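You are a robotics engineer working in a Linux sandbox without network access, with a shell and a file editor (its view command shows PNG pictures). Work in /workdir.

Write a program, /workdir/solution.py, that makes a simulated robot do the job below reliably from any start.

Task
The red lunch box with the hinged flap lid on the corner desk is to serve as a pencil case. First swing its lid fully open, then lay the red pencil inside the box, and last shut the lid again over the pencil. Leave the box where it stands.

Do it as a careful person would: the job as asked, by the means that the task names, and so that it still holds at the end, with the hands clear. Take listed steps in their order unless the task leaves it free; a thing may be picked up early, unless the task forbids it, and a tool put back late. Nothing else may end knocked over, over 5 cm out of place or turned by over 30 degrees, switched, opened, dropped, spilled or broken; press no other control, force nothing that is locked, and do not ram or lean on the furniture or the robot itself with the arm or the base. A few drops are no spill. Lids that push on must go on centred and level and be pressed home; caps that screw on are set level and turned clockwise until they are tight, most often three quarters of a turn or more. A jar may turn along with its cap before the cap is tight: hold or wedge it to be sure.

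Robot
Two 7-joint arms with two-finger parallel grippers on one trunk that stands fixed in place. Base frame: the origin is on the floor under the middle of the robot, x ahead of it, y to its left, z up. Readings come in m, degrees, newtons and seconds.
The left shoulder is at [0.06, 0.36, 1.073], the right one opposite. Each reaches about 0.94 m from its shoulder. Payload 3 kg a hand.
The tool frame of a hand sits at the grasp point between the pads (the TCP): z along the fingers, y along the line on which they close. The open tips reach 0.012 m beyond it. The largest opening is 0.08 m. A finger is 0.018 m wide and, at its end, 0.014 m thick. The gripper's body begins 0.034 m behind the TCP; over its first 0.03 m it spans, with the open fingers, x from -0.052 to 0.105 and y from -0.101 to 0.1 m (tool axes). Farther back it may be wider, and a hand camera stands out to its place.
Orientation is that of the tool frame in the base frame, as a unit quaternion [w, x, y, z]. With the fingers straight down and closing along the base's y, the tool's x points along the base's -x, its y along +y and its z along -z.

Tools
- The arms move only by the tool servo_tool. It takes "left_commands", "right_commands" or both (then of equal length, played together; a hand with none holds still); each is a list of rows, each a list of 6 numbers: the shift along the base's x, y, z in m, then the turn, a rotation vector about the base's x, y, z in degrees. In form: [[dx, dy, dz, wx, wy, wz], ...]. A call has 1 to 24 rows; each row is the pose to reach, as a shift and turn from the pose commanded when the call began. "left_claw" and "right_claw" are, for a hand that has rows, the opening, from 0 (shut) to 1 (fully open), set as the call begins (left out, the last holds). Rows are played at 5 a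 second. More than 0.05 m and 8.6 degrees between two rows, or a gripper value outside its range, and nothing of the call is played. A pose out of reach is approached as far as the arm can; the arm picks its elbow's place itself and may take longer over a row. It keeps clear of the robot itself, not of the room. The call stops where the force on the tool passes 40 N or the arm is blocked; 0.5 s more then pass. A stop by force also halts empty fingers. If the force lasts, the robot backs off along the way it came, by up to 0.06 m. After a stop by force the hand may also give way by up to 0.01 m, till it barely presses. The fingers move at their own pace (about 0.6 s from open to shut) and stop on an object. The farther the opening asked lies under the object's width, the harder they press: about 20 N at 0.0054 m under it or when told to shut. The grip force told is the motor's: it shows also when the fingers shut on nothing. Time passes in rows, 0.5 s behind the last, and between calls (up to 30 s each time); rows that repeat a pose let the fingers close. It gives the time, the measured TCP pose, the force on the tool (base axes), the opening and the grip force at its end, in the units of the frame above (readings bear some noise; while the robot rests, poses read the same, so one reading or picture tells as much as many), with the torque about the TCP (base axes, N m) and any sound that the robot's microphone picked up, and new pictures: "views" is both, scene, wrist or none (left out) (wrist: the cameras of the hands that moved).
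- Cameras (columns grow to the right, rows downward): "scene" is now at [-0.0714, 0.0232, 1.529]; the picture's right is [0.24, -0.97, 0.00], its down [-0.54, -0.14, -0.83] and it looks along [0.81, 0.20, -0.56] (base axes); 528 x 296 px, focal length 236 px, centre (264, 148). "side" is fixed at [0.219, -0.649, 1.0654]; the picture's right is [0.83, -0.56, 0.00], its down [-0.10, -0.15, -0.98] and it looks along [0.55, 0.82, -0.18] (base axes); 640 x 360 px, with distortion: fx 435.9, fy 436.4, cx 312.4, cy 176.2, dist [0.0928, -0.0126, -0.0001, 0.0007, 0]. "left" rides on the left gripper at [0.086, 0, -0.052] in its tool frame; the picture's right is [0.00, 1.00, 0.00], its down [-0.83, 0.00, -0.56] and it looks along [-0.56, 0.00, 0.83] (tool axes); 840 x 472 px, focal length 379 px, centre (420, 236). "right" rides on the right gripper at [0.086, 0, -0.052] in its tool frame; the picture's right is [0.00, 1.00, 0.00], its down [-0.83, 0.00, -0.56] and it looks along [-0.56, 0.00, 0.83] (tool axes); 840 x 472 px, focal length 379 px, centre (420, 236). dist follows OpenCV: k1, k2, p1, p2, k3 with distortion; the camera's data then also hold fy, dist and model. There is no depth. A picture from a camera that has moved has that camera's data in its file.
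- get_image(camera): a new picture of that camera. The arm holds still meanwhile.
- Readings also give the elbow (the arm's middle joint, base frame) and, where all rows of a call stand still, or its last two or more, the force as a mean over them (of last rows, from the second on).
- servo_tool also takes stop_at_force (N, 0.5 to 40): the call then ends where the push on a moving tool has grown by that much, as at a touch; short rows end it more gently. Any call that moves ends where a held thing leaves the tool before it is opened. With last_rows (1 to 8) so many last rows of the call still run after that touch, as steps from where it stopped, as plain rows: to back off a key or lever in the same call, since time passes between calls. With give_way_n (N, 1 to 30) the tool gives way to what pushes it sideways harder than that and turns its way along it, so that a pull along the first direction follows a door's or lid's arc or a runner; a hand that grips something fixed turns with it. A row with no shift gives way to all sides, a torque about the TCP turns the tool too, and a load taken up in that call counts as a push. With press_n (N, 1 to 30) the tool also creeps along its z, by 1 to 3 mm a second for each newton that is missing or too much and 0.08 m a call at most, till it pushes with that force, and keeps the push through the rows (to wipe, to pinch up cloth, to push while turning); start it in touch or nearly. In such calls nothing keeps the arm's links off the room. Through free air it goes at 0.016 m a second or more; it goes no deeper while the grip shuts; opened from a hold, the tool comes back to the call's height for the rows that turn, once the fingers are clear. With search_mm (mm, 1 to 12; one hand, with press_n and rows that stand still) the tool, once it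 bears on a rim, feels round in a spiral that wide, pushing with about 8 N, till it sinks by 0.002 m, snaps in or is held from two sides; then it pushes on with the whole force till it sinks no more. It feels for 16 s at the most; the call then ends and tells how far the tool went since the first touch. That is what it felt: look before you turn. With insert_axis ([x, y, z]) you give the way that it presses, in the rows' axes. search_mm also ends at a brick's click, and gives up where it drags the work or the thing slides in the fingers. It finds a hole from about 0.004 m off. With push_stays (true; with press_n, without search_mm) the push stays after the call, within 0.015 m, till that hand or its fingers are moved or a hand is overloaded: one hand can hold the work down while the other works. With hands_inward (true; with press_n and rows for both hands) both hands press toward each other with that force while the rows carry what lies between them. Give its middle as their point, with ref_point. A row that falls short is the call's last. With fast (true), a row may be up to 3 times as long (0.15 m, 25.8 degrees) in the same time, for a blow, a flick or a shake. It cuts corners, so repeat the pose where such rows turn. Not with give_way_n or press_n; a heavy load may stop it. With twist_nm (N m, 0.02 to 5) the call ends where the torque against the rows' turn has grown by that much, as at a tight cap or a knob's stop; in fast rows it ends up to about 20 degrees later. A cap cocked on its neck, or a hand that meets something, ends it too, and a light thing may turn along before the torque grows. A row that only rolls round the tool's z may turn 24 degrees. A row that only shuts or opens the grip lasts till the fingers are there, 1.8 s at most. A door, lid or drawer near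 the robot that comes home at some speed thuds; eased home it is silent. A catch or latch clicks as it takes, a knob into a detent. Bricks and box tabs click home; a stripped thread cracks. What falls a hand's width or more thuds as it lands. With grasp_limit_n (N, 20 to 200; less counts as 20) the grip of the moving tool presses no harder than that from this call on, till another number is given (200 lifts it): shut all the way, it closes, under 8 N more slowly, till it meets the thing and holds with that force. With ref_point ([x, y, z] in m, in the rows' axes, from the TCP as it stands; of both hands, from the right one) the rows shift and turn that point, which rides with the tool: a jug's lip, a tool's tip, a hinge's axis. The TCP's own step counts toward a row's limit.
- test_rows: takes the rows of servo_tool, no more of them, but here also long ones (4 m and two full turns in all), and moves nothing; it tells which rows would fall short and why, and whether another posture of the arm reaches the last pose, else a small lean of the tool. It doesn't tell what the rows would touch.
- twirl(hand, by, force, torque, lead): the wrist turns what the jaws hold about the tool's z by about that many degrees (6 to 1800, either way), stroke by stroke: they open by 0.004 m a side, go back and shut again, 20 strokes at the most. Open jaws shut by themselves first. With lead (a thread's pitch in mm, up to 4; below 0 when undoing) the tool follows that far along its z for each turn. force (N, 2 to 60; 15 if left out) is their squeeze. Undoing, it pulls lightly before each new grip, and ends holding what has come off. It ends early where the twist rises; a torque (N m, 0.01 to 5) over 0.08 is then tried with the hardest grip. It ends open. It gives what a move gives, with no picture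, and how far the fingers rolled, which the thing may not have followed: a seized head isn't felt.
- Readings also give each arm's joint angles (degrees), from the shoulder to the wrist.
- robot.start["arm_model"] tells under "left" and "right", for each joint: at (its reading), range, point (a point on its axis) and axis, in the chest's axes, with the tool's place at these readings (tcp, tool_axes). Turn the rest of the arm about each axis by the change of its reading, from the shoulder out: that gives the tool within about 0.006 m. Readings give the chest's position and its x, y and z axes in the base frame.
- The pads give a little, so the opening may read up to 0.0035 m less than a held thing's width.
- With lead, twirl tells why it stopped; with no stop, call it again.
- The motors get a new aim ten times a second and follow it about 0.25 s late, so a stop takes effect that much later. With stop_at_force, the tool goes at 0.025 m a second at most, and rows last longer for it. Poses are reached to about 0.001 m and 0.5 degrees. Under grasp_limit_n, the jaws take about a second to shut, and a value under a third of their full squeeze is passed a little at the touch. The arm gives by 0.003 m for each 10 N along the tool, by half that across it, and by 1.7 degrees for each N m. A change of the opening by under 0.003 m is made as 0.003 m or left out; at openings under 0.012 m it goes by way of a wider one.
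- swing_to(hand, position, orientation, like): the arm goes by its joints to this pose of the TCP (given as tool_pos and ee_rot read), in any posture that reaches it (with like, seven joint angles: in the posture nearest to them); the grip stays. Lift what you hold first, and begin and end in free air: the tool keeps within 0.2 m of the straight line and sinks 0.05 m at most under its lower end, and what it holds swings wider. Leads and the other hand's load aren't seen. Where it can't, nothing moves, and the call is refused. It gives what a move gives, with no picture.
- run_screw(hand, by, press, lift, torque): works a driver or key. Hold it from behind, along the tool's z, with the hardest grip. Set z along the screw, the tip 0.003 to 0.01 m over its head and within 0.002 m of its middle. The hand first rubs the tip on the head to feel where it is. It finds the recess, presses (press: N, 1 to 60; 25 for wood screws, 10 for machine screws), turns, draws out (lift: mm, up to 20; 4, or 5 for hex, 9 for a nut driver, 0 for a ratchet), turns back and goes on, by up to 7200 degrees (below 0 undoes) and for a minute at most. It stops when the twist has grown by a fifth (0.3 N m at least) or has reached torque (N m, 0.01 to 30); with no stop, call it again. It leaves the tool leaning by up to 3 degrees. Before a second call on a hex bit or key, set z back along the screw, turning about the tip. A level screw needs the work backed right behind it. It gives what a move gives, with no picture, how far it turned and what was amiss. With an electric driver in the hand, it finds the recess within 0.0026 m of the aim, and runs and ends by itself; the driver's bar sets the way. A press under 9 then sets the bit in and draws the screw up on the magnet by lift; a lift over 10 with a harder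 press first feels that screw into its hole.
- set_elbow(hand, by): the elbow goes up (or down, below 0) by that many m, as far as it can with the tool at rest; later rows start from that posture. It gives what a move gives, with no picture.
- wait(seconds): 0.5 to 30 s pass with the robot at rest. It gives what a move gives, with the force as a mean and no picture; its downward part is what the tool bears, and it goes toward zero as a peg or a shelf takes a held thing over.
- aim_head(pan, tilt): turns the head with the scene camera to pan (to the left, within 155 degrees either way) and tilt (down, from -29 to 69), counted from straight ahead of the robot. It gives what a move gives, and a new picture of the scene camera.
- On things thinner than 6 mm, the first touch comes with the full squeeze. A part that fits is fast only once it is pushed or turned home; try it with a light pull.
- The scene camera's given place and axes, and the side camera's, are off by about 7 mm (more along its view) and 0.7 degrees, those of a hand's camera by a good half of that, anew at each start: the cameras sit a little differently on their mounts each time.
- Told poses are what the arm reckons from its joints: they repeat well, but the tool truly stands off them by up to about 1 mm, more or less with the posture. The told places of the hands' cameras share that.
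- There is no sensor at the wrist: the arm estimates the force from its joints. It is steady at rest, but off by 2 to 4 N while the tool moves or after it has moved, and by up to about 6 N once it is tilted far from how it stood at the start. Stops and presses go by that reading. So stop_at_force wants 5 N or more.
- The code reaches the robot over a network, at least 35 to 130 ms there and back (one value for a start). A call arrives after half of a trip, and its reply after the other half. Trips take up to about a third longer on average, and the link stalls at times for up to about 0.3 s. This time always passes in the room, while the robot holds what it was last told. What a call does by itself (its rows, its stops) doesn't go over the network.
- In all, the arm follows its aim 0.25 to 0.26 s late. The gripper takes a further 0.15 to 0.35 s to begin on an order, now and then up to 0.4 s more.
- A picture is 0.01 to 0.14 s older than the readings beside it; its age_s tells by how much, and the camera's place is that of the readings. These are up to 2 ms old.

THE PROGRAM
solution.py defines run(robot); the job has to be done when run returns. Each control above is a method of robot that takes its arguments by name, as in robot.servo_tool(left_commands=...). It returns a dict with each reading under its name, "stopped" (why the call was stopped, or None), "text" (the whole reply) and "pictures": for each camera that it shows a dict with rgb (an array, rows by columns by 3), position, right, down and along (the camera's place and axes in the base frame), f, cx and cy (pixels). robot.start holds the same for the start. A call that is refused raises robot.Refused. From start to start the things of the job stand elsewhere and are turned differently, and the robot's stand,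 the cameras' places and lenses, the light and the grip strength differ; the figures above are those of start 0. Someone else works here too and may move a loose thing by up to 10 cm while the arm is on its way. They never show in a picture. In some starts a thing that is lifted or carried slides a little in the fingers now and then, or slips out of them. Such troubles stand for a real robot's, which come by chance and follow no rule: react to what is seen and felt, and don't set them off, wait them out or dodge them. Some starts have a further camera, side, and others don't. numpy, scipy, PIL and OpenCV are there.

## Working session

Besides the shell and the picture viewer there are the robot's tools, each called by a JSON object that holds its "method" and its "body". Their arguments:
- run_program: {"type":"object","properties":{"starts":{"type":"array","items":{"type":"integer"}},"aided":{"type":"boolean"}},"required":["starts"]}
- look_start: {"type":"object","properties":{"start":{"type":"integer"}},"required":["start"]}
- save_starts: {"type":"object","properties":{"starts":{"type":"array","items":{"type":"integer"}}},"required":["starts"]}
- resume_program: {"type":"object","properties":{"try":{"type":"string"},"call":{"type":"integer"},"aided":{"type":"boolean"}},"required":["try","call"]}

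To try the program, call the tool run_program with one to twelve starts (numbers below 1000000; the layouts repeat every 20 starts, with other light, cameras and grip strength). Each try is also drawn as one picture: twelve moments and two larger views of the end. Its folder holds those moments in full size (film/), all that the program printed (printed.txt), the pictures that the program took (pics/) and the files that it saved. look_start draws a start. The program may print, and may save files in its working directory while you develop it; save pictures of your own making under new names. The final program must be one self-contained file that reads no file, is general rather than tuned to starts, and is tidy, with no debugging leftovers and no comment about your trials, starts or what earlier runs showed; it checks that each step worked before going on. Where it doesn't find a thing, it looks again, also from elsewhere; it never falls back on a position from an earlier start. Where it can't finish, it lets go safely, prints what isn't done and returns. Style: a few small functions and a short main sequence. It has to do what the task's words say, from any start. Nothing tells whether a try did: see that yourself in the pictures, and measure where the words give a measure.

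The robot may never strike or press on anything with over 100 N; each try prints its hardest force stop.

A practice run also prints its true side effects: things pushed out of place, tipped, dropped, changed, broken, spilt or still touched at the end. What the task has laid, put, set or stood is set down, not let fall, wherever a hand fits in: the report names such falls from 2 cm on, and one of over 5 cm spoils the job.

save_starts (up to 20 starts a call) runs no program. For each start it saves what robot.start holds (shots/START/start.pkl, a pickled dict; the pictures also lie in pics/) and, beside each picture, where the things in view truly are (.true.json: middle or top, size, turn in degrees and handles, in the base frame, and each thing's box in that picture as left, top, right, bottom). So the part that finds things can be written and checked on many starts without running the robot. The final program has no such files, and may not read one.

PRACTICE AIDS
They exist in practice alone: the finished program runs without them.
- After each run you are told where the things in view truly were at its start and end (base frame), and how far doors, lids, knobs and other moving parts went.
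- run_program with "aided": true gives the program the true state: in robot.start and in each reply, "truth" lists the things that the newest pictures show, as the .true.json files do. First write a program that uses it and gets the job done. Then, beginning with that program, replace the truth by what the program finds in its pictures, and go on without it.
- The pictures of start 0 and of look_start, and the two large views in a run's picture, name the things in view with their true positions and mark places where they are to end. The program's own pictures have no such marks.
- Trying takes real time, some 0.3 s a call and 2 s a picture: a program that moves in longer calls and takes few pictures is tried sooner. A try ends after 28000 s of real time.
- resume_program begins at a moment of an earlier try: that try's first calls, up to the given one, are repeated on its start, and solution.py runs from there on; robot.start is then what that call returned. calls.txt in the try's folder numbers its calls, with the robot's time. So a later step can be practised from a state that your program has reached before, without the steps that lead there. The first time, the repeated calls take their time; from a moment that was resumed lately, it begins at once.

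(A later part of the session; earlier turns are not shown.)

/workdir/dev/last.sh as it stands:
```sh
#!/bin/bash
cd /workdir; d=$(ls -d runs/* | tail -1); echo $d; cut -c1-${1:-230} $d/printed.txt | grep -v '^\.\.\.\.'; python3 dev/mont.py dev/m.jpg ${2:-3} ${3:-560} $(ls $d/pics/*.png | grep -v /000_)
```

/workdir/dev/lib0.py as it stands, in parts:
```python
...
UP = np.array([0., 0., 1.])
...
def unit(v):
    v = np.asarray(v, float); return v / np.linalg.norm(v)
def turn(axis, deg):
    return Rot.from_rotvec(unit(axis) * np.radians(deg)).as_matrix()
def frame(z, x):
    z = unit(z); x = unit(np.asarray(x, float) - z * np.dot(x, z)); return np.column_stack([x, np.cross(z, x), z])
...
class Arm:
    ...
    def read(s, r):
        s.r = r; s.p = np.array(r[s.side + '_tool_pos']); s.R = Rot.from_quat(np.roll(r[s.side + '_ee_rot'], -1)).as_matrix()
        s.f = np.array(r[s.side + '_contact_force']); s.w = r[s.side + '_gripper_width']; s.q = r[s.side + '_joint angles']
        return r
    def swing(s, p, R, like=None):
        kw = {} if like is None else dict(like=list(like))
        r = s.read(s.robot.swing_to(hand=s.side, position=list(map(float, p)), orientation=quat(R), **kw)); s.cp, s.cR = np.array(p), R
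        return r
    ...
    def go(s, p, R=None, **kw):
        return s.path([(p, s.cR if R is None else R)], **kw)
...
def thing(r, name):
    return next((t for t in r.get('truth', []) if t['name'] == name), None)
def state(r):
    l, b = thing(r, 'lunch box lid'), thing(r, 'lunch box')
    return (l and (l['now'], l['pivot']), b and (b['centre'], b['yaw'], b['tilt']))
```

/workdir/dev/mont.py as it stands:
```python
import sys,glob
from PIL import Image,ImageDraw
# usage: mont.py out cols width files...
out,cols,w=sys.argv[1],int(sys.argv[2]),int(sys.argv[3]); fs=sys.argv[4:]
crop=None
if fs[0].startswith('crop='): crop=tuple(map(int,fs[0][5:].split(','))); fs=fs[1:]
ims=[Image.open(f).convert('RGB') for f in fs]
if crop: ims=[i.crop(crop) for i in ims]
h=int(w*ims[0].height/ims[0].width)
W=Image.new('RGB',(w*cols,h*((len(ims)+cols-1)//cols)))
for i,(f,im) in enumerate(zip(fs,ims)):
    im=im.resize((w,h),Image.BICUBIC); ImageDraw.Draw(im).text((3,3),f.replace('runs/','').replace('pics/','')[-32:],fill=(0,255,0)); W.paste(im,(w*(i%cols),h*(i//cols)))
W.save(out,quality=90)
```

```bash
/workdir/dev/last.sh 2>/dev/null
```

```text
runs/007_start19
grip 7.3 L [0.6471 0.1552 1.1164] [0.1 0.1 0.1] R [ 0.622  -0.1025  0.7809] [-1.   0.2 -1.3] 0.0696 ((-0.0, [0.772, -0.107, 0.775]), ([0.701, -0.105, 0.752], -91.0, 0)) []
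40.7
near 12.9 L [0.6647 0.029  0.7645] [ 1.8 -0.1  1.9] R [ 0.6219 -0.1026  0.7809] [-0.9  0.2 -2. ] 0.0696 ((-0.0, [0.772, -0.107, 0.775]), ([0.701, -0.105, 0.752], -91.0, 0)) []
press 0 15.2 L [0.6646 0.0149 0.7637] [2.  3.4 0.7] R [ 0.6221 -0.1028  0.7808] [-1.   0.1 -1. ] 0.0696 ((-0.0, [0.772, -0.107, 0.775]), ([0.701, -0.105, 0.752], -92.0, 0)) []
press 0.004 16.4 L [0.6652 0.0127 0.7634] [1.8 7.1 0.2] R [ 0.6222 -0.1048  0.7807] [-1.  -4.7 -0.5] 0.0696 ((-0.0, [0.772, -0.11, 0.775]), ([0.701, -0.108, 0.752], -92.0, 0)) []
press 0.008 17.6 L [0.6661 0.0108 0.7635] [ 1.5 10.1 -0.4] R [ 0.6225 -0.1063  0.7808] [-1.6 -7.8  0.2] 0.0696 ((-0.0, [0.772, -0.113, 0.775]), ([0.701, -0.11, 0.752], -92.0, 0)) []
press 0.012 18.6 L [0.6662 0.0091 0.7634] [ 1.3 13.5 -0.8] R [ 0.6228 -0.1079  0.7807] [ -2.1 -10.7   0.7] 0.0696 ((-0.0, [0.772, -0.115, 0.775]), ([0.701, -0.112, 0.752], -92.0, 0)) []
down 0.002 19.6 L [0.6665 0.009  0.7614] [ 1.6 11.9  0.1] R [ 0.6228 -0.1079  0.7808] [ -2.2 -10.7   0.7] 0.0696 ((-0.0, [0.772, -0.115, 0.775]), ([0.701, -0.112, 0.752], -92.0, 0)) []
down 0.004 20.7 L [0.6667 0.0085 0.7595] [ 1.2 11.7 -0.1] R [ 0.6228 -0.1079  0.7806] [ -2.2 -10.9   0.3] 0.0696 ((-0.0, [0.772, -0.115, 0.775]), ([0.701, -0.112, 0.752], -93.0, 0)) []
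down 0.006 21.7 L [0.6663 0.0083 0.7581] [ 0.8 11.5  0.3] R [ 0.6228 -0.1079  0.7806] [ -2.  -10.6   0.1] 0.0696 ((-0.0, [0.772, -0.115, 0.775]), ([0.701, -0.112, 0.752], -93.0, 0)) []
wait 23.3 L [0.6663 0.0083 0.7581] [ 0.9 11.3  0.2] R [ 0.6228 -0.1079  0.7806] [ -2.1 -10.5   0.3] 0.0696 ((-0.0, [0.772, -0.115, 0.775]), ([0.701, -0.112, 0.752], -93.0, 0)) []
wait 24.9 L [0.6663 0.0083 0.7581] [ 0.8 11.4  0.2] R [ 0.6228 -0.1079  0.7806] [ -2.1 -10.8   0.3] 0.0696 ((-0.0, [0.772, -0.115, 0.775]), ([0.701, -0.112, 0.752], -93.0, 0)) []
wait 26.6 L [0.6663 0.0083 0.7581] [ 0.8 11.4  0.2] R [ 0.6228 -0.1079  0.7806] [ -2.1 -10.8   0.3] 0.0696 ((-0.0, [0.772, -0.115, 0.775]), ([0.701, -0.112, 0.752], -93.0, 0)) []
down 27.6 L [0.6667 0.0079 0.7572] [-0.4 12.1  7.5] R [ 0.6227 -0.108   0.7806] [ -1.3 -10.8   0. ] 0.0696 ((-0.0, [0.772, -0.115, 0.775]), ([0.701, -0.112, 0.752], -93.0, 0)) []
open 3 28.6 L [0.6665 0.0079 0.7573] [ 0.7 10.2  6. ] R [ 0.6224 -0.1076  0.7875] [-1.5 -8.8 -1.2] 0.0696 ((-0.0, [0.772, -0.114, 0.774]), ([0.7, -0.111, 0.755], -92.0, 3)) []
open 6 29.6 L [0.6665 0.0078 0.7573] [0.8 9.9 6.1] R [ 0.6237 -0.1068  0.7957] [-1.5 -6.9 -1.2] 0.0696 ((-0.0, [0.772, -0.113, 0.774]), ([0.699, -0.111, 0.758], -92.0, 6)) []
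   !! stopped in row 3 (right hand): the held thing left the tool; the comma []
open 10 31.5 L [0.6672 0.0091 0.7572] [ 0.3 -2.3 -0.1] R [ 0.6238 -0.1064  0.8066] [-2.1  2.7  0.2] 0.0 ((-0.0, [0.775, -0.122, 0.776]), ([0.704, -0.114, 0.753], -96.0, 1)) []
unload 32.6 L [0.6691 0.0294 0.7574] [ 1.1 -2.2  0.4] R [ 0.6251 -0.109   0.806 ] [-2.8 -0.6 -0.5] 0.0 ((-0.0, [0.775, -0.124, 0.775]), ([0.704, -0.116, 0.752], -96.0, 0)) []
open 34.4 L [0.6692 0.0297 0.7572] [ 1.1 -1.7  0.6] R [ 0.6336 -0.1054  0.8303] [-1.   1.4 -0.4] 0.0 ((-0.0, [0.775, -0.124, 0.775]), ([0.704, -0.116, 0.752], -96.0, 0)) []
release 37.0 L [0.6692 0.0296 0.7572] [ 1.1 -1.8  0.6] R [ 0.6336 -0.1055  0.8303] [-1.   1.5 -0.3] 0.0795 ((-0.0, [0.775, -0.124, 0.775]), ([0.704, -0.116, 0.752], -96.0, 0)) []
back 38.1 L [0.6693 0.0296 0.7571] [ 1.1 -1.3  1.5] R [ 0.5941 -0.1046  0.8298] [ 0.2  0.7 -2.3] 0.0795 ((-0.0, [0.775, -0.124, 0.775]), ([0.704, -0.116, 0.752], -96.0, 0)) []
```

```bash
cd /workdir; cat > dev/e7.py <<'E'
def run(robot):
    L, A = Arm(robot, 'left'), Arm(robot, 'right')
    X = np.array([1., 0, 0]); Y = np.array([0, 1., 0])
    lid = thing(robot.start, 'lunch box lid')
    piv = np.array(lid['pivot']); h = np.array(lid['handles'][0]); n = unit((h - piv) * [1, 1, 0]); a = np.cross(UP, n)
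    def say(t, r):
        L.read(r); A.read(r)
        print(t, 'L', L.p, np.round((L.p - L.cp) * 1000, 1), L.f, L.w, 'R', A.f, state(r)[1])
    # right: open jaws as a stop at the right end
    c = piv + n * .071
    R0 = frame(-UP - n * 0 - a * .5, -a)
    s = c + a * .122; s[2] = .765
    A.go(s + a * .03 + UP * .15, R0, claw=1); A.go(s + a * .02, step=.02); say('stop', A.go(s, step=.004))
    L.go(L.p * [1, 1, 0] + [-.1, 0, .98], claw=0)
    def rub(name, R, q, u, claw, first=False):
        L.go(L.cp + UP * .03, claw=claw)
        if first: L.swing(q - u * .07 + UP * .1, R)
        L.go(q - u * .04 + UP * .03, R); say(name, L.go(q - u * .02, step=.02))
        L.go(q + u * .03, step=.002, stop_at_force=8); b = L.p + u * .007
        say(' load', L.go(b, step=.002, views='wrist'))
        say(' down', L.go(b - UP * .007, step=.002))
        say(' up', L.go(b + UP * .001, step=.002))
        w = np.cross(UP, u)
        say(' side', L.go(b + w * .01, step=.002))
        say(' back', L.go(b - w * .005, step=.002))
        L.go(b - u * .04)
    q = c - a * .118; q[2] = .764
    def tilted(u, deg): return frame(u * np.sin(np.radians(deg)) - UP * np.cos(np.radians(deg)), UP)
    rub('closed60', tilted(a, 60), q, a, 0, True)
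    rub('closed45', tilted(a, 45), q + UP * .002, a, 0)
    rub('closed60 yaw', tilted(turn(UP, 20) @ a, 60), q, a, 0)
    rub('closed60 lid', tilted(a, 60), q + UP * .022, a, 0)
    print('.' * 1200)
E
cat dev/lib0.py dev/e7.py > solution.py
```

```text
(no output)
```

{"method": "run_program", "body": {"starts": [19], "aided": true}}

```text
start 19: the program ran to its end; ended at 82 s after 45 calls; force stops 0; side effects: fleece is still touched; picture: runs/008_start19/film.png
truly, at the start (base frame, m): lunch box lid middle [0.695, -0.105, 0.797], turned to -0.0 degrees (shut 0.0, open 105.0); pencil middle [0.551, 0.116, 0.734], turned -130.0 degrees; fleece wrap middle [0.77, -0.461, 0.79], its own corners [[1.067, -0.541, 0.765], [0.585, -0.187, 0.658], [0.689, -0.447, 0.42], [0.968, -0.583, 0.594]], 17% lying open; mug cover middle [0.865, 0.179, 0.834], turned 0.0 degrees; lunch box middle [0.698, -0.105, 0.752], turned -91.0 degrees; circuit sketch middle [0.607, 0.164, 0.73], its own corners [[0.499, 0.182, 0.73], [0.581, 0.058, 0.73], [0.714, 0.146, 0.73], [0.633, 0.27, 0.73]], 100% lying open; timing sketch middle [0.662, -0.068, 0.73], its own corners [[0.641, -0.221, 0.73], [0.791, -0.152, 0.73], [0.682, 0.084, 0.73], [0.532, 0.015, 0.731]], 100% lying open; mug middle [0.847, 0.182, 0.773], turned 170.0 degrees; memory card box middle [0.719, 0.331, 0.741], turned 20.0 degrees; silver first monitor middle [0.975, 0.389, 1.245], turned to 0.0 degrees (shut 0.0, open 25.0); test wire middle [0.834, 0.184, 0.731]; coaster middle [0.719, 0.331, 0.732], turned 0.0 degrees; pen middle [0.871, -0.2, 0.734], turned 0.0 degrees
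truly, at the end (base frame, m): lunch box lid middle [0.681, -0.126, 0.797], turned to -0.0 degrees (shut 0.0, open 105.0); pencil middle [0.551, 0.116, 0.734], turned -130.0 degrees; timing sketch middle [0.662, -0.066, 0.73], its own corners [[0.64, -0.219, 0.73], [0.79, -0.151, 0.73], [0.684, 0.086, 0.73], [0.534, 0.019, 0.731]], 100% lying open; lunch box middle [0.684, -0.126, 0.752], turned -99.0 degrees; pen middle [0.871, -0.2, 0.734], turned 0.0 degrees; circuit sketch middle [0.607, 0.164, 0.73], its own corners [[0.499, 0.182, 0.73], [0.581, 0.058, 0.73], [0.714, 0.146, 0.73], [0.633, 0.27, 0.73]], 100% lying open; test wire middle [0.834, 0.184, 0.731]; mug middle [0.847, 0.182, 0.773], turned 170.0 degrees; mug cover middle [0.865, 0.179, 0.834], turned 0.0 degrees; fleece wrap middle [0.769, -0.462, 0.79], its own corners [[1.067, -0.541, 0.765], [0.585, -0.187, 0.658], [0.691, -0.448, 0.42], [0.968, -0.583, 0.594]], 17% lying open; memory card box middle [0.719, 0.331, 0.741], turned 20.0 degrees; coaster middle [0.719, 0.331, 0.732], turned 0.0 degrees; office chair seat middle [0.915, -0.376, 0.556], turned to -0.0 degrees (shut 0.0, open 360.0)
truly, parts that move: lunch box lid turns from 0 (shut) to 105 (open) degrees: -0 at the start, -0 to -0 on the way, -0 at the end; silver first monitor turns from 0 (shut) to 25 (open) degrees: 0 at the start, 0 to 0 on the way, 0 at the end; office chair seat turns from 0 (shut) to 360 (open) degrees: -0 at the start, -0 to -0 on the way, -0 at the end
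 0.7017 -0.006   0.7606] [1.1 2.7 3.3] [2.3 3.6 4.9] 0.0 R [-0.4 -4.3 -1.6] ([0.686, -0.128, 0.752], -101.0, 0)
 up L [ 0.7007 -0.0059  0.7647] [ 0.1  2.8 -0.6] [ 2.4  3.6 -2.1] 0.0 R [-0.2 -4.1 -1.8] ([0.686, -0.127, 0.753], -100.0, 1)
 side L [ 0.7105 -0.0069  0.7641] [-0.1  2.1 -0.2] [ 1.2  3.  -0.2] 0.0 R [-0.2 -2.7 -1.4] ([0.691, -0.128, 0.753], -103.0, 1)
 back L [ 0.6958 -0.0055  0.7643] [0.2 3.1 0. ] [3.1 4.5 0.4] 0.0 R [-0.3 -4.2 -1.7] ([0.683, -0.127, 0.753], -99.0, 1)
closed60 lid L [0.701  0.0323 0.7866] [-0.9 -0.6  0.6] [ 0.6 -0.6  1.4] 0.0 R [ 0.4  1.6 -1.1] ([0.683, -0.123, 0.752], -99.0, 0)
   !! stopped in row 24 (left hand): the force on the tool changed by as muc []
 load L [ 0.7007 -0.0131  0.7867] [0.1 3.3 0.6] [3.  6.2 2.5] 0.0 R [ 0.3 -4.4 -0.8] ([0.683, -0.13, 0.752], -99.0, 0)
 down L [ 0.7011 -0.0128  0.78  ] [0.5 3.6 0.9] [3.3 5.9 3.5] 0.0 R [ 0.4 -5.7 -1. ] ([0.683, -0.131, 0.752], -99.0, 0)
 up L [ 0.7006 -0.0136  0.7874] [-0.   2.8  0.3] [3.5 5.  0.2] 0.0 R [ 0.5 -5.2 -0.9] ([0.683, -0.13, 0.752], -99.0, 0)
 side L [ 0.7105 -0.0147  0.787 ] [-0.1  2.   0.9] [1.3 3.8 1.7] 0.0 R [ 0.4 -4.2 -0.7] ([0.684, -0.13, 0.752], -102.0, 0)
 back L [ 0.6956 -0.0131  0.787 ] [-0.   3.2  0.9] [3.9 4.6 2.2] 0.0 R [ 0.2 -5.7 -0.8] ([0.683, -0.131, 0.752], -99.0, 0)
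................................................................................................................................................................................................................................................................................................................................................................................................................................................................................................................................................................................................................................................................................................................................................................................................................................................................................................................................................................................................................................................................................................................................................................................................................................................
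```

```bash
/workdir/dev/last.sh 200 2 700 2>/dev/null
```

```text
runs/008_start19
stop L [0.6471 0.1553 1.1164] [0. 0. 0.] [ 0.3 -0.3 -0.1] 0.0801 R [ 0.1 -0.4 -1. ] ([0.698, -0.105, 0.752], -91.0, 0)
closed60 L [0.7021 0.0331 0.7642] [0.2 0.2 0.2] [1.8 0.8 1.2] 0.0 R [ 0.   0.6 -1.1] ([0.698, -0.105, 0.752], -91.0, 0)
   !! stopped in row 19 (left hand): the force on the tool changed by as muc []
 load L [0.7018 0.0009 0.7633] [-0.3  3.4 -0.6] [1.8 7.3 0.4] 0.0 R [-0.6 -5.7 -1.9] ([0.698, -0.118, 0.752], -92.0, 0)
 down L [ 0.7019 -0.      0.7572] [-0.2  2.5  0.3] [1.  5.7 1.4] 0.0 R [-0.6 -5.3 -1.9] ([0.698, -0.118, 0.752], -92.0, 0)
 up L [7.021e-01 7.000e-04 7.645e-01] [-0.   3.2 -0.4] [ 0.9  5.8 -1.7] 0.0 R [-0.5 -6.1 -2. ] ([0.698, -0.118, 0.752], -92.0, 0)
 side L [7.121e-01 4.000e-04 7.645e-01] [-0.   3.2  0.6] [0.1 6.6 0.8] 0.0 R [-0.6 -5.9 -2. ] ([0.698, -0.118, 0.752], -92.0, 0)
 back L [6.976e-01 7.000e-04 7.636e-01] [ 0.5  3.1 -0.3] [2.  7.7 0.1] 0.0 R [-0.5 -6.3 -2. ] ([0.698, -0.118, 0.752], -92.0, 0)
closed45 L [0.7009 0.0335 0.7662] [-1.   0.6  0.2] [ 0.4 -0.6  1.2] 0.0 R [ 1.   0.7 -1.5] ([0.697, -0.114, 0.752], -92.0, 0)
   !! stopped in row 20 (left hand): the force on the tool changed by as muc []
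 load L [ 0.7004 -0.0029  0.7656] [-0.   3.7 -0.2] [-0.1  7.5 -0.1] 0.0 R [-0.7 -5.4 -1.5] ([0.697, -0.122, 0.752], -92.0, 0)
 down L [ 0.7004 -0.0048  0.7603] [-0.   1.8  1.5] [0.7 4.7 2.7] 0.0 R [-0.6 -3.6 -1.2] ([0.692, -0.124, 0.752], -98.0, 0)
 up L [ 0.7005 -0.0049  0.7669] [0.1 1.7 0.1] [ 1.8  3.5 -2.3] 0.0 R [-0.7 -3.4 -1.5] ([0.692, -0.123, 0.755], -98.0, 2)
 side L [ 0.7091 -0.0054  0.7653] [-1.3  1.5 -0.5] [ 1.   1.8 -1.2] 0.0 R [-0.6 -2.4 -1.3] ([0.696, -0.124, 0.754], -101.0, 2)
 back L [ 0.6955 -0.004   0.7654] [ 0.1  2.5 -0.4] [ 2.7  2.3 -0.1] 0.0 R [-0.5 -4.  -1.5] ([0.689, -0.123, 0.752], -97.0, 0)
closed60 yaw L [0.7004 0.0321 0.7645] [-1.5 -0.8  0.5] [ 1.  -1.9  1.5] 0.0 R [ 1.   2.2 -0.7] ([0.689, -0.121, 0.752], -98.0, 0)
   !! stopped in row 21 (left hand): the force on the tool changed by as muc []
 load L [ 0.7013 -0.0052  0.7644] [0.7 3.5 0.1] [2.6 4.7 0.2] 0.0 R [ 0.  -3.5 -1.7] ([0.686, -0.127, 0.752], -100.0, 0)
 down L [ 0.7017 -0.006   0.7606] [1.1 2.7 3.3] [2.3 3.6 4.9] 0.0 R [-0.4 -4.3 -1.6] ([0.686, -0.128, 0.752], -101.0, 0)
 up L [ 0.7007 -0.0059  0.7647] [ 0.1  2.8 -0.6] [ 2.4  3.6 -2.1] 0.0 R [-0.2 -4.1 -1.8] ([0.686, -0.127, 0.753], -100.0, 1)
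 side L [ 0.7105 -0.0069  0.7641] [-0.1  2.1 -0.2] [ 1.2  3.  -0.2] 0.0 R [-0.2 -2.7 -1.4] ([0.691, -0.128, 0.753], -103.0, 1)
 back L [ 0.6958 -0.0055  0.7643] [0.2 3.1 0. ] [3.1 4.5 0.4] 0.0 R [-0.3 -4.2 -1.7] ([0.683, -0.127, 0.753], -99.0, 1)
closed60 lid L [0.701  0.0323 0.7866] [-0.9 -0.6  0.6] [ 0.6 -0.6  1.4] 0.0 R [ 0.4  1.6 -1.1] ([0.683, -0.123, 0.752], -99.0, 0)
   !! stopped in row 24 (left hand): the force on the tool changed by as muc []
 load L [ 0.7007 -0.0131  0.7867] [0.1 3.3 0.6] [3.  6.2 2.5] 0.0 R [ 0.3 -4.4 -0.8] ([0.683, -0.13, 0.752], -99.0, 0)
 down L [ 0.7011 -0.0128  0.78  ] [0.5 3.6 0.9] [3.3 5.9 3.5] 0.0 R [ 0.4 -5.7 -1. ] ([0.683, -0.131, 0.752], -99.0, 0)
 up L [ 0.7006 -0.0136  0.7874] [-0.   2.8  0.3] [3.5 5.  0.2] 0.0 R [ 0.5 -5.2 -0.9] ([0.683, -0.13, 0.752], -99.0, 0)
 side L [ 0.7105 -0.0147  0.787 ] [-0.1  2.   0.9] [1.3 3.8 1.7] 0.0 R [ 0.4 -4.2 -0.7] ([0.684, -0.13, 0.752], -102.0, 0)
 back L [ 0.6956 -0.0131  0.787 ] [-0.   3.2  0.9] [3.9 4.6 2.2] 0.0 R [ 0.2 -5.7 -0.8] ([0.683, -0.131, 0.752], -99.0, 0)
```

View /workdir/dev/m.jpg

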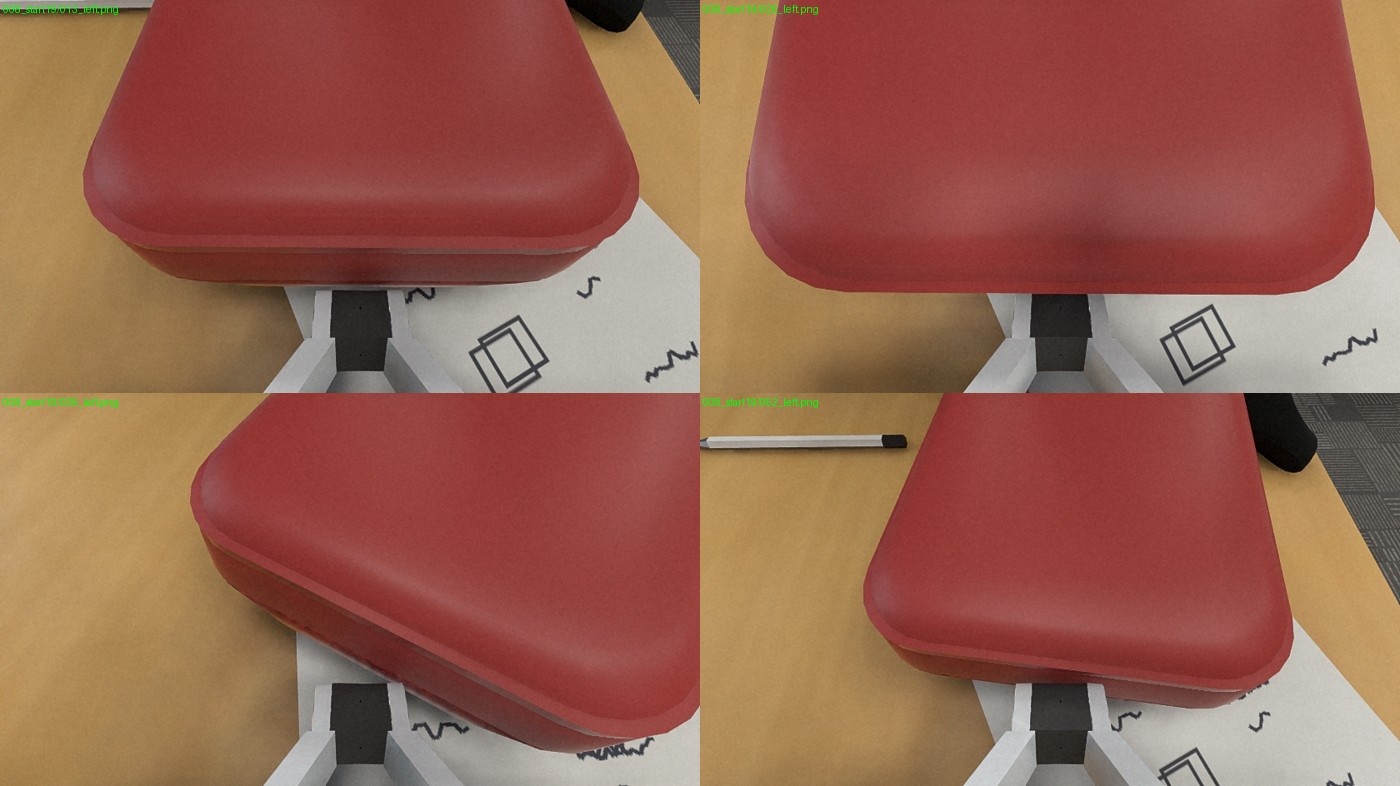

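```bash
cd /workdir; cat > dev/e8.py <<'E'
def run(robot):
    L, A = Arm(robot, 'left'), Arm(robot, 'right')
    lid = thing(robot.start, 'lunch box lid')
    piv = np.array(lid['pivot']); h = np.array(lid['handles'][0]); n = unit((h - piv) * [1, 1, 0]); a = np.cross(UP, n)
    def say(t, r):
        L.read(r); A.read(r); s = state(r)
        print(t, 'L', L.p, np.round((L.p - L.cp) * 1000, 1), L.f, 'R', A.p[1], A.f, s[0] and s[0][0], s[1], [l for l in r['text'].split('\n') if 'click' in l or 'thud' in l])
    def tilted(u, deg): return frame(u * np.sin(np.radians(deg)) - UP * np.cos(np.radians(deg)), UP)
    c = piv + n * .095
    s = c + a * .120; s[2] = .765
    A.go(s + a * .03 + UP * .15, tilted(-a, 30), claw=.4); A.go(s + a * .02, step=.02); say('stop', A.go(s, step=.004))
    L.go(L.p * [1, 1, 0] + [-.1, 0, .98], claw=0)
    q = c - a * .120; q[2] = .770
    L.swing(q - a * .07 + UP * .1, tilted(a, 45))
    L.go(q - a * .02, step=.02)
    L.go(q + a * .03, step=.003, stop_at_force=8); b = L.p + a * .018; b[2] = .77
    say('load', L.go(b, step=.003, views='wrist'))
    for k in range(1, 13):
        say('z %d' % k, L.go(b + UP * k * .001, step=.002))
    robot.get_image(camera='left')
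    for k in range(11, 0, -1):
        say('z %d' % k, L.go(b + UP * k * .001, step=.002))
    robot.get_image(camera='left')
    print('.' * 1500)
E
cat dev/lib0.py dev/e8.py > solution.py
```

```text
(no output)
```

{"method": "run_program", "body": {"starts": [19], "aided": true}}

```text
start 19: the program ran to its end; ended at 37 s after 33 calls; force stops 0; side effects: lunch box was pushed out of place; lunch box is still touched; fleece is still touched; picture: runs/009_start19/film.png
truly, at the start (base frame, m): lunch box lid middle [0.695, -0.105, 0.797], turned to -0.0 degrees (shut 0.0, open 105.0); pencil middle [0.551, 0.116, 0.734], turned -130.0 degrees; fleece wrap middle [0.77, -0.461, 0.79], its own corners [[1.067, -0.541, 0.765], [0.585, -0.187, 0.658], [0.689, -0.447, 0.42], [0.968, -0.583, 0.594]], 17% lying open; mug cover middle [0.865, 0.179, 0.834], turned 0.0 degrees; lunch box middle [0.698, -0.105, 0.752], turned -91.0 degrees; circuit sketch middle [0.607, 0.164, 0.73], its own corners [[0.499, 0.182, 0.73], [0.581, 0.058, 0.73], [0.714, 0.146, 0.73], [0.633, 0.27, 0.73]], 100% lying open; timing sketch middle [0.662, -0.068, 0.73], its own corners [[0.641, -0.221, 0.73], [0.791, -0.152, 0.73], [0.682, 0.084, 0.73], [0.532, 0.015, 0.731]], 100% lying open; mug middle [0.847, 0.182, 0.773], turned 170.0 degrees; memory card box middle [0.719, 0.331, 0.741], turned 20.0 degrees; silver first monitor middle [0.975, 0.389, 1.245], turned to 0.0 degrees (shut 0.0, open 25.0); test wire middle [0.834, 0.184, 0.731]; coaster middle [0.719, 0.331, 0.732], turned 0.0 degrees; pen middle [0.871, -0.2, 0.734], turned 0.0 degrees
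truly, at the end (base frame, m): lunch box lid middle [0.738, -0.12, 0.815], turned to -0.0 degrees (shut 0.0, open 105.0); pencil middle [0.551, 0.116, 0.734], turned -130.0 degrees; timing sketch middle [0.664, -0.069, 0.73], its own corners [[0.645, -0.222, 0.73], [0.794, -0.151, 0.73], [0.682, 0.084, 0.73], [0.533, 0.013, 0.731]], 100% lying open; lunch box middle [0.726, -0.12, 0.771], turned -89.0 degrees; circuit sketch middle [0.607, 0.164, 0.73], its own corners [[0.499, 0.182, 0.73], [0.581, 0.058, 0.73], [0.714, 0.146, 0.73], [0.633, 0.27, 0.73]], 100% lying open; pen middle [0.871, -0.2, 0.734], turned 0.0 degrees; test wire middle [0.834, 0.184, 0.731]; fleece wrap middle [0.769, -0.462, 0.789], its own corners [[1.067, -0.541, 0.766], [0.585, -0.187, 0.658], [0.696, -0.447, 0.419], [0.969, -0.582, 0.594]], 17% lying open; mug middle [0.847, 0.182, 0.773], turned 170.0 degrees; mug cover middle [0.865, 0.179, 0.834], turned 0.0 degrees; memory card box middle [0.719, 0.331, 0.741], turned 20.0 degrees; coaster middle [0.719, 0.331, 0.732], turned 0.0 degrees; office chair seat middle [0.915, -0.376, 0.556], turned to -0.0 degrees (shut 0.0, open 360.0)
truly, parts that move: lunch box lid turns from 0 (shut) to 105 (open) degrees: -0 at the start, -0 to -0 on the way, -0 at the end; silver first monitor turns from 0 (shut) to 25 (open) degrees: 0 at the start, 0 to 0 on the way, 0 at the end; office chair seat turns from 0 (shut) to 360 (open) degrees: -0 at the start, -0 to -0 on the way, -0 at the end
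] [ 0.7  7.5 -0.2] R -0.2314 [ 1.6 -5.6 -3.4] -0.0 ([0.726, -0.12, 0.774], -89.0, 19) []
z 7 L [ 0.6784 -0.0066  0.7781] [1.3 3.6 1.1] [0.9 7.3 0.2] R -0.2313 [ 1.3 -5.1 -3.1] -0.0 ([0.726, -0.12, 0.773], -89.0, 19) []
z 6 L [ 0.6776 -0.0065  0.7769] [0.5 3.7 0.9] [1.2 7.1 0.4] R -0.2314 [ 1.3 -5.5 -2.8] -0.0 ([0.726, -0.12, 0.773], -88.0, 19) []
z 5 L [ 0.6777 -0.0064  0.7756] [0.6 3.8 0.6] [0.9 7.1 0.5] R -0.2312 [ 1.1 -5.1 -2.4] -0.0 ([0.726, -0.12, 0.772], -88.0, 19) []
z 4 L [ 0.6782 -0.0066  0.7744] [1.1 3.6 0.4] [1.1 7.7 0.8] R -0.2318 [ 1.3 -5.5 -2.6] -0.0 ([0.726, -0.12, 0.772], -89.0, 19) []
z 3 L [ 0.6786 -0.0062  0.7732] [1.5 4.  0.2] [0.7 7.1 1.1] R -0.2316 [ 1.3 -5.3 -2.8] -0.0 ([0.726, -0.12, 0.771], -89.0, 19) []
z 2 L [ 0.6779 -0.0061  0.7722] [0.8 4.1 0.2] [1.2 6.9 1.4] R -0.2317 [ 1.4 -5.2 -2.9] -0.0 ([0.726, -0.12, 0.771], -88.0, 19) []
z 1 L [ 0.6786 -0.0064  0.7717] [1.5 3.8 0.7] [0.3 7.8 1.7] R -0.2318 [ 1.4 -5.8 -2.6] -0.0 ([0.726, -0.12, 0.771], -89.0, 19) []
.........................................................................................................................................................................................................................................................................................................................................................................................................................................................................................................................................................................................................................................................................................................................................................................................................................................................................................................................................................................................................................................................................................................................................................................................................................................................................................................................................................................................................................................................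...................................................................................................
```

```bash
/workdir/dev/last.sh 200 2 700 2>/dev/null
```

```text
runs/009_start19
stop L [0.6471 0.1553 1.1164] [0. 0. 0.] [ 0.1 -0.1  0.5] R -0.2242 [ 0.5 -0.4 -1.2] -0.0 ([0.698, -0.105, 0.752], -91.0, 0) []
   !! stopped in row 12 (left hand): the force on the tool changed by as muc []
load L [ 0.6785 -0.0061  0.7712] [1.4 4.1 1.2] [ 0.4  9.6 -0.4] R -0.2317 [ 1.3 -5.9 -3.4] -0.0 ([0.726, -0.12, 0.77], -89.0, 18) []
z 1 L [ 0.678  -0.0061  0.7718] [0.9 4.1 0.8] [ 0.9  8.8 -0.5] R -0.2315 [ 1.4 -5.4 -3.2] -0.0 ([0.726, -0.12, 0.771], -89.0, 18) []
z 2 L [ 0.6786 -0.0064  0.7729] [1.5 3.8 0.9] [ 0.2  9.4 -0.7] R -0.2318 [ 1.4 -5.8 -2.9] -0.0 ([0.726, -0.12, 0.771], -89.0, 19) []
z 3 L [ 0.6778 -0.0063  0.7734] [0.7 3.9 0.4] [ 0.8  8.4 -1. ] R -0.2316 [ 1.4 -5.3 -3.4] -0.0 ([0.726, -0.12, 0.771], -89.0, 19) []
z 4 L [ 0.6784 -0.0065  0.7744] [1.3 3.7 0.4] [ 0.4  9.  -1.1] R -0.2317 [ 1.4 -5.7 -3.1] -0.0 ([0.726, -0.12, 0.772], -89.0, 19) []
z 5 L [ 0.6777 -0.0066  0.7749] [ 0.6  3.6 -0.1] [ 1.2  8.  -1.2] R -0.2316 [ 1.2 -5.5 -3.1] -0.0 ([0.726, -0.12, 0.772], -88.0, 19) []
z 6 L [ 0.6777 -0.0064  0.776 ] [0.6 3.8 0. ] [ 1.2  7.3 -1.6] R -0.2314 [ 1.3 -5.2 -2.9] -0.0 ([0.726, -0.12, 0.773], -88.0, 19) []
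z 7 L [ 0.6774 -0.0068  0.778 ] [0.3 3.4 1. ] [ 1.2  7.8 -1.4] R -0.2316 [ 1.3 -5.5 -3.3] -0.0 ([0.726, -0.12, 0.773], -88.0, 19) []
z 8 L [ 0.6777 -0.0064  0.779 ] [0.6 3.8 1. ] [ 1.1  7.  -1.6] R -0.2314 [ 1.2 -5.1 -2.9] -0.0 ([0.726, -0.12, 0.774], -88.0, 19) []
z 9 L [ 0.678  -0.0063  0.78  ] [0.9 3.9 1. ] [ 1.1  6.8 -1.8] R -0.2313 [ 1.  -5.1 -3. ] -0.0 ([0.726, -0.12, 0.774], -89.0, 19) []
z 10 L [ 0.6779 -0.0065  0.781 ] [0.8 3.7 1. ] [ 0.8  6.6 -1.7] R -0.2312 [ 1.3 -5.  -3.3] -0.0 ([0.726, -0.12, 0.775], -89.0, 19) []
z 11 L [ 0.6778 -0.0066  0.7822] [0.7 3.6 1.2] [ 0.7  6.9 -1.9] R -0.2312 [ 0.9 -5.  -2.7] -0.0 ([0.726, -0.12, 0.775], -89.0, 20) []
z 12 L [ 0.6778 -0.0066  0.7822] [0.7 3.6 0.2] [ 0.7  6.8 -2.1] R -0.2312 [ 1.1 -4.9 -3.1] -0.0 ([0.726, -0.12, 0.775], -89.0, 20) []
z 11 L [ 0.6778 -0.0066  0.7822] [0.7 3.6 1.2] [ 0.7  6.7 -2. ] R -0.2312 [ 1.3 -4.9 -3.2] -0.0 ([0.726, -0.12, 0.775], -89.0, 20) []
z 10 L [ 0.6782 -0.0064  0.7813] [1.1 3.8 1.3] [ 0.5  7.  -1.1] R -0.231 [ 1.2 -4.8 -2.9] -0.0 ([0.726, -0.12, 0.775], -89.0, 20) []
z 9 L [ 0.6783 -0.0064  0.7807] [1.2 3.8 1.7] [ 0.6  6.7 -0.8] R -0.231 [ 1.2 -4.7 -2.8] -0.0 ([0.726, -0.12, 0.775], -89.0, 20) []
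z 8 L [ 0.6785 -0.0066  0.7794] [1.4 3.6 1.4] [ 0.7  7.5 -0.2] R -0.2314 [ 1.6 -5.6 -3.4] -0.0 ([0.726, -0.12, 0.774], -89.0, 19) []
z 7 L [ 0.6784 -0.0066  0.7781] [1.3 3.6 1.1] [0.9 7.3 0.2] R -0.2313 [ 1.3 -5.1 -3.1] -0.0 ([0.726, -0.12, 0.773], -89.0, 19) []
z 6 L [ 0.6776 -0.0065  0.7769] [0.5 3.7 0.9] [1.2 7.1 0.4] R -0.2314 [ 1.3 -5.5 -2.8] -0.0 ([0.726, -0.12, 0.773], -88.0, 19) []
z 5 L [ 0.6777 -0.0064  0.7756] [0.6 3.8 0.6] [0.9 7.1 0.5] R -0.2312 [ 1.1 -5.1 -2.4] -0.0 ([0.726, -0.12, 0.772], -88.0, 19) []
z 4 L [ 0.6782 -0.0066  0.7744] [1.1 3.6 0.4] [1.1 7.7 0.8] R -0.2318 [ 1.3 -5.5 -2.6] -0.0 ([0.726, -0.12, 0.772], -89.0, 19) []
z 3 L [ 0.6786 -0.0062  0.7732] [1.5 4.  0.2] [0.7 7.1 1.1] R -0.2316 [ 1.3 -5.3 -2.8] -0.0 ([0.726, -0.12, 0.771], -89.0, 19) []
z 2 L [ 0.6779 -0.0061  0.7722] [0.8 4.1 0.2] [1.2 6.9 1.4] R -0.2317 [ 1.4 -5.2 -2.9] -0.0 ([0.726, -0.12, 0.771], -88.0, 19) []
z 1 L [ 0.6786 -0.0064  0.7717] [1.5 3.8 0.7] [0.3 7.8 1.7] R -0.2318 [ 1.4 -5.8 -2.6] -0.0 ([0.726, -0.12, 0.771], -89.0, 19) []
```

```bash
cd /workdir; python3 - <<'E'
s=open('dev/e8.py').read()
s=s.replace("c = piv + n * .095\n    s = c + a * .120; s[2] = .765","c = piv + n * .085\n    s = c + a * .118; s[2] = .793")
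s=s.replace("tilted(-a, 30), claw=.4","tilted(-a, 25), claw=.1").replace("q[2] = .770","q[2] = .784").replace("b[2] = .77","b[2] = .784").replace("a * .018","a * .016")
s=s.replace("for k in range(1, 13):","for k in range(-2, -13, -1):").replace("for k in range(11, 0, -1):","for k in range(-11, -4):")
open('dev/e8.py','w').write(s)
E
cat dev/lib0.py dev/e8.py > solution.py
```

```text
(no output)
```

{"method": "run_program", "body": {"starts": [19], "aided": true}}

```text
start 19: the program ran to its end; ended at 33 s after 28 calls; force stops 0; side effects: lunch box is still touched; lunch box lid is still touched; fleece is still touched; picture: runs/010_start19/film.png
truly, at the start (base frame, m): lunch box lid middle [0.695, -0.105, 0.797], turned to -0.0 degrees (shut 0.0, open 105.0); pencil middle [0.551, 0.116, 0.734], turned -130.0 degrees; fleece wrap middle [0.77, -0.461, 0.79], its own corners [[1.067, -0.541, 0.765], [0.585, -0.187, 0.658], [0.689, -0.447, 0.42], [0.968, -0.583, 0.594]], 17% lying open; mug cover middle [0.865, 0.179, 0.834], turned 0.0 degrees; lunch box middle [0.698, -0.105, 0.752], turned -91.0 degrees; circuit sketch middle [0.607, 0.164, 0.73], its own corners [[0.499, 0.182, 0.73], [0.581, 0.058, 0.73], [0.714, 0.146, 0.73], [0.633, 0.27, 0.73]], 100% lying open; timing sketch middle [0.662, -0.068, 0.73], its own corners [[0.641, -0.221, 0.73], [0.791, -0.152, 0.73], [0.682, 0.084, 0.73], [0.532, 0.015, 0.731]], 100% lying open; mug middle [0.847, 0.182, 0.773], turned 170.0 degrees; memory card box middle [0.719, 0.331, 0.741], turned 20.0 degrees; silver first monitor middle [0.975, 0.389, 1.245], turned to 0.0 degrees (shut 0.0, open 25.0); test wire middle [0.834, 0.184, 0.731]; coaster middle [0.719, 0.331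, 0.732], turned 0.0 degrees; pen middle [0.871, -0.2, 0.734], turned 0.0 degrees
truly, at the end (base frame, m): lunch box lid middle [0.695, -0.118, 0.798], turned to 0.0 degrees (shut 0.0, open 105.0); pencil middle [0.551, 0.116, 0.734], turned -130.0 degrees; timing sketch middle [0.662, -0.069, 0.73], its own corners [[0.641, -0.221, 0.73], [0.791, -0.152, 0.73], [0.682, 0.084, 0.73], [0.533, 0.015, 0.731]], 100% lying open; lunch box middle [0.698, -0.118, 0.752], turned -92.0 degrees; circuit sketch middle [0.607, 0.164, 0.73], its own corners [[0.499, 0.182, 0.73], [0.581, 0.058, 0.73], [0.714, 0.146, 0.73], [0.633, 0.27, 0.73]], 100% lying open; pen middle [0.871, -0.2, 0.734], turned 0.0 degrees; test wire middle [0.834, 0.184, 0.731]; fleece wrap middle [0.77, -0.461, 0.79], its own corners [[1.067, -0.541, 0.765], [0.585, -0.187, 0.658], [0.69, -0.448, 0.42], [0.968, -0.583, 0.594]], 17% lying open; mug middle [0.847, 0.182, 0.773], turned 170.0 degrees; mug cover middle [0.865, 0.179, 0.834], turned 0.0 degrees; memory card box middle [0.719, 0.331, 0.741], turned 20.0 degrees; coaster middle [0.719, 0.331, 0.732], turned 0.0 degrees; office chair seat middle [0.915, -0.376, 0.556], turned to -0.0 degrees (shut 0.0, open 360.0)
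truly, parts that move: lunch box lid turns from 0 (shut) to 105 (open) degrees: -0 at the start, -0 to -0 on the way, 0 at the end; silver first monitor turns from 0 (shut) to 25 (open) degrees: 0 at the start, 0 to 0 on the way, 0 at the end; office chair seat turns from 0 (shut) to 360 (open) degrees: -0 at the start, -0 to -0 on the way, -0 at the end
.2 -11.9   1. ] 0.0 ([0.698, -0.118, 0.752], -92.0, 0) []
z -11 L [0.6903 0.0016 0.7763] [3.2 8.4 3.3] [ 1.9 15.2  6.4] R -0.2329 [  0.3 -11.9   1.1] 0.0 ([0.698, -0.118, 0.752], -92.0, 0) []
z -10 L [0.6903 0.0016 0.7763] [3.2 8.4 2.3] [ 2.  15.   6.1] R -0.2329 [  0.3 -11.8   1. ] 0.0 ([0.698, -0.118, 0.752], -92.0, 0) []
z -9 L [0.6901 0.0016 0.7766] [3.  8.4 1.6] [ 1.7 14.7  4.1] R -0.2329 [  0.4 -11.9   1. ] 0.0 ([0.698, -0.118, 0.752], -92.0, 0) []
z -8 L [0.6901 0.0015 0.7769] [3.  8.3 0.9] [ 1.7 14.6  3. ] R -0.233 [  0.3 -11.9   1. ] 0.0 ([0.698, -0.118, 0.752], -92.0, 0) []
z -7 L [0.6893 0.0012 0.7769] [ 2.2  8.  -0.1] [ 1.4 14.4  0.2] R -0.2331 [  0.4 -12.    1. ] 0.0 ([0.698, -0.118, 0.752], -92.0, 0) []
z -6 L [0.6889 0.0011 0.7773] [ 1.8  7.9 -0.7] [ 2.  14.6 -0.4] R -0.2331 [  0.5 -12.3   0.9] 0.0 ([0.698, -0.118, 0.752], -92.0, 0) []
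z -5 L [0.6895 0.0014 0.778 ] [ 2.4  8.2 -1. ] [ 1.7 14.2 -0.9] R -0.2331 [  0.4 -12.1   0.9] 0.0 ([0.698, -0.118, 0.752], -92.0, 0) []
............................................................................................................................................................................................................................................................................................................................................................................................................................................................................................................................................................................................................................................................................................................................................................................................................................................................................................................................................................................................................................................................................................................................................................................................................................................................................................................................................................................................................................................................................................................................................................
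```

```bash
/workdir/dev/last.sh 200 2 700 2>/dev/null
```

```text
runs/010_start19
stop L [0.6471 0.1553 1.1164] [0. 0. 0.] [ 0.   0.2 -0.3] R -0.2224 [ 0.3 -0.5 -1.4] -0.0 ([0.698, -0.105, 0.752], -91.0, 0) []
   !! stopped in row 12 (left hand): the force on the tool changed by as muc []
load L [0.6902 0.0011 0.785 ] [3.1 7.9 1. ] [ 0.9 14.9  2.8] R -0.2327 [  0.5 -10.6   0.5] -0.0 ([0.698, -0.118, 0.752], -92.0, 0) []
z -2 L [0.6904 0.0012 0.7834] [3.3 8.  1.4] [ 1.2 14.9  3.9] R -0.2328 [  0.5 -10.9   0.6] -0.0 ([0.698, -0.118, 0.752], -92.0, 0) []
z -3 L [0.6902 0.0013 0.7825] [3.1 8.1 1.5] [ 1.5 14.8  3.8] R -0.2329 [  0.1 -11.8   0.6] -0.0 ([0.698, -0.118, 0.752], -92.0, 0) []
z -4 L [0.6903 0.0014 0.782 ] [3.2 8.2 2. ] [ 1.4 14.8  3.6] R -0.2328 [  0.1 -11.9   0.8] -0.0 ([0.698, -0.118, 0.752], -92.0, 0) []
z -5 L [0.6901 0.0017 0.781 ] [3.  8.5 2. ] [ 1.5 14.4  3.7] R -0.2328 [  0.  -11.8   0.7] -0.0 ([0.698, -0.118, 0.752], -92.0, 0) []
z -6 L [0.6904 0.0018 0.7792] [3.3 8.6 1.2] [ 1.6 14.4  3.9] R -0.2329 [  0.3 -11.9   0.6] -0.0 ([0.698, -0.118, 0.752], -92.0, 0) []
z -7 L [0.6903 0.0015 0.779 ] [3.2 8.3 2. ] [ 1.7 15.4  4.3] R -0.2332 [  0.1 -12.5   0.8] -0.0 ([0.698, -0.118, 0.752], -92.0, 0) []
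z -8 L [0.6905 0.0019 0.7781] [3.4 8.7 2.1] [ 2.  15.2  3.8] R -0.2331 [  0.1 -12.3   0.8] -0.0 ([0.698, -0.118, 0.752], -92.0, 0) []
z -9 L [0.6902 0.0013 0.7767] [3.1 8.1 1.7] [ 2.1 15.4  4.5] R -0.2331 [  0.3 -12.2   0.9] 0.0 ([0.698, -0.118, 0.752], -92.0, 0) []
z -10 L [0.6905 0.0015 0.7764] [3.4 8.3 2.4] [ 1.6 15.   6. ] R -0.2329 [  0.5 -11.9   1. ] 0.0 ([0.698, -0.118, 0.752], -92.0, 0) []
z -11 L [0.6902 0.0016 0.7763] [3.1 8.4 3.3] [ 2.3 15.   6.4] R -0.2329 [  0.3 -11.9   1. ] 0.0 ([0.698, -0.118, 0.752], -92.0, 0) []
z -12 L [0.6906 0.0016 0.7763] [3.5 8.4 4.3] [ 2.  15.1  7.9] R -0.2329 [  0.2 -11.9   1. ] 0.0 ([0.698, -0.118, 0.752], -92.0, 0) []
z -11 L [0.6903 0.0016 0.7763] [3.2 8.4 3.3] [ 1.9 15.2  6.4] R -0.2329 [  0.3 -11.9   1.1] 0.0 ([0.698, -0.118, 0.752], -92.0, 0) []
z -10 L [0.6903 0.0016 0.7763] [3.2 8.4 2.3] [ 2.  15.   6.1] R -0.2329 [  0.3 -11.8   1. ] 0.0 ([0.698, -0.118, 0.752], -92.0, 0) []
z -9 L [0.6901 0.0016 0.7766] [3.  8.4 1.6] [ 1.7 14.7  4.1] R -0.2329 [  0.4 -11.9   1. ] 0.0 ([0.698, -0.118, 0.752], -92.0, 0) []
z -8 L [0.6901 0.0015 0.7769] [3.  8.3 0.9] [ 1.7 14.6  3. ] R -0.233 [  0.3 -11.9   1. ] 0.0 ([0.698, -0.118, 0.752], -92.0, 0) []
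z -7 L [0.6893 0.0012 0.7769] [ 2.2  8.  -0.1] [ 1.4 14.4  0.2] R -0.2331 [  0.4 -12.    1. ] 0.0 ([0.698, -0.118, 0.752], -92.0, 0) []
z -6 L [0.6889 0.0011 0.7773] [ 1.8  7.9 -0.7] [ 2.  14.6 -0.4] R -0.2331 [  0.5 -12.3   0.9] 0.0 ([0.698, -0.118, 0.752], -92.0, 0) []
z -5 L [0.6895 0.0014 0.778 ] [ 2.4  8.2 -1. ] [ 1.7 14.2 -0.9] R -0.2331 [  0.4 -12.1   0.9] 0.0 ([0.698, -0.118, 0.752], -92.0, 0) []
```

```bash
cd /workdir; sed -n 14,22p runs/010_start19/calls.txt | tr '\n' ';'; cat > dev/e9.py <<'E'
def run(robot):
    L, A = Arm(robot, 'left'), Arm(robot, 'right')
    a = np.array([-.03, -1, 0]); n = np.array([-1, .03, 0])
    def say(t, r):
        L.read(r); A.read(r); s = state(r); l = thing(r, 'lunch box lid')
        print(t, 'L', L.p, L.f, 'R', A.p[1], A.f, 'W %.1f' % (1000 * (L.p[1] - A.p[1])), l and (l['now'], l['handles']), s[1], [l for l in r['text'].split('\n') if 'click' in l or 'thud' in l])
    say('0', robot.wait(seconds=.5))
    for k in range(8):
        say('push %d' % k, robot.servo_tool(left_commands=[list(a * .002 * i) + [0, 0, 0] for i in (1, 2)]))
    robot.get_image(camera='left')
    for k in range(4):
        say('up %d' % k, robot.servo_tool(left_commands=[[0, 0, .002, 0, 0, 0]]))
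    robot.get_image(camera='left')
    print('.' * 1500)
E
cat dev/lib0.py dev/e9.py > solution.py
```

```text
14 23.2 s servo_tool;15 24.0 s servo_tool;16 24.8 s servo_tool;17 25.7 s servo_tool;18 26.5 s servo_tool;19 27.3 s servo_tool;20 27.4 s get_image;21 28.3 s servo_tool;22 29.1 s servo_tool;
```

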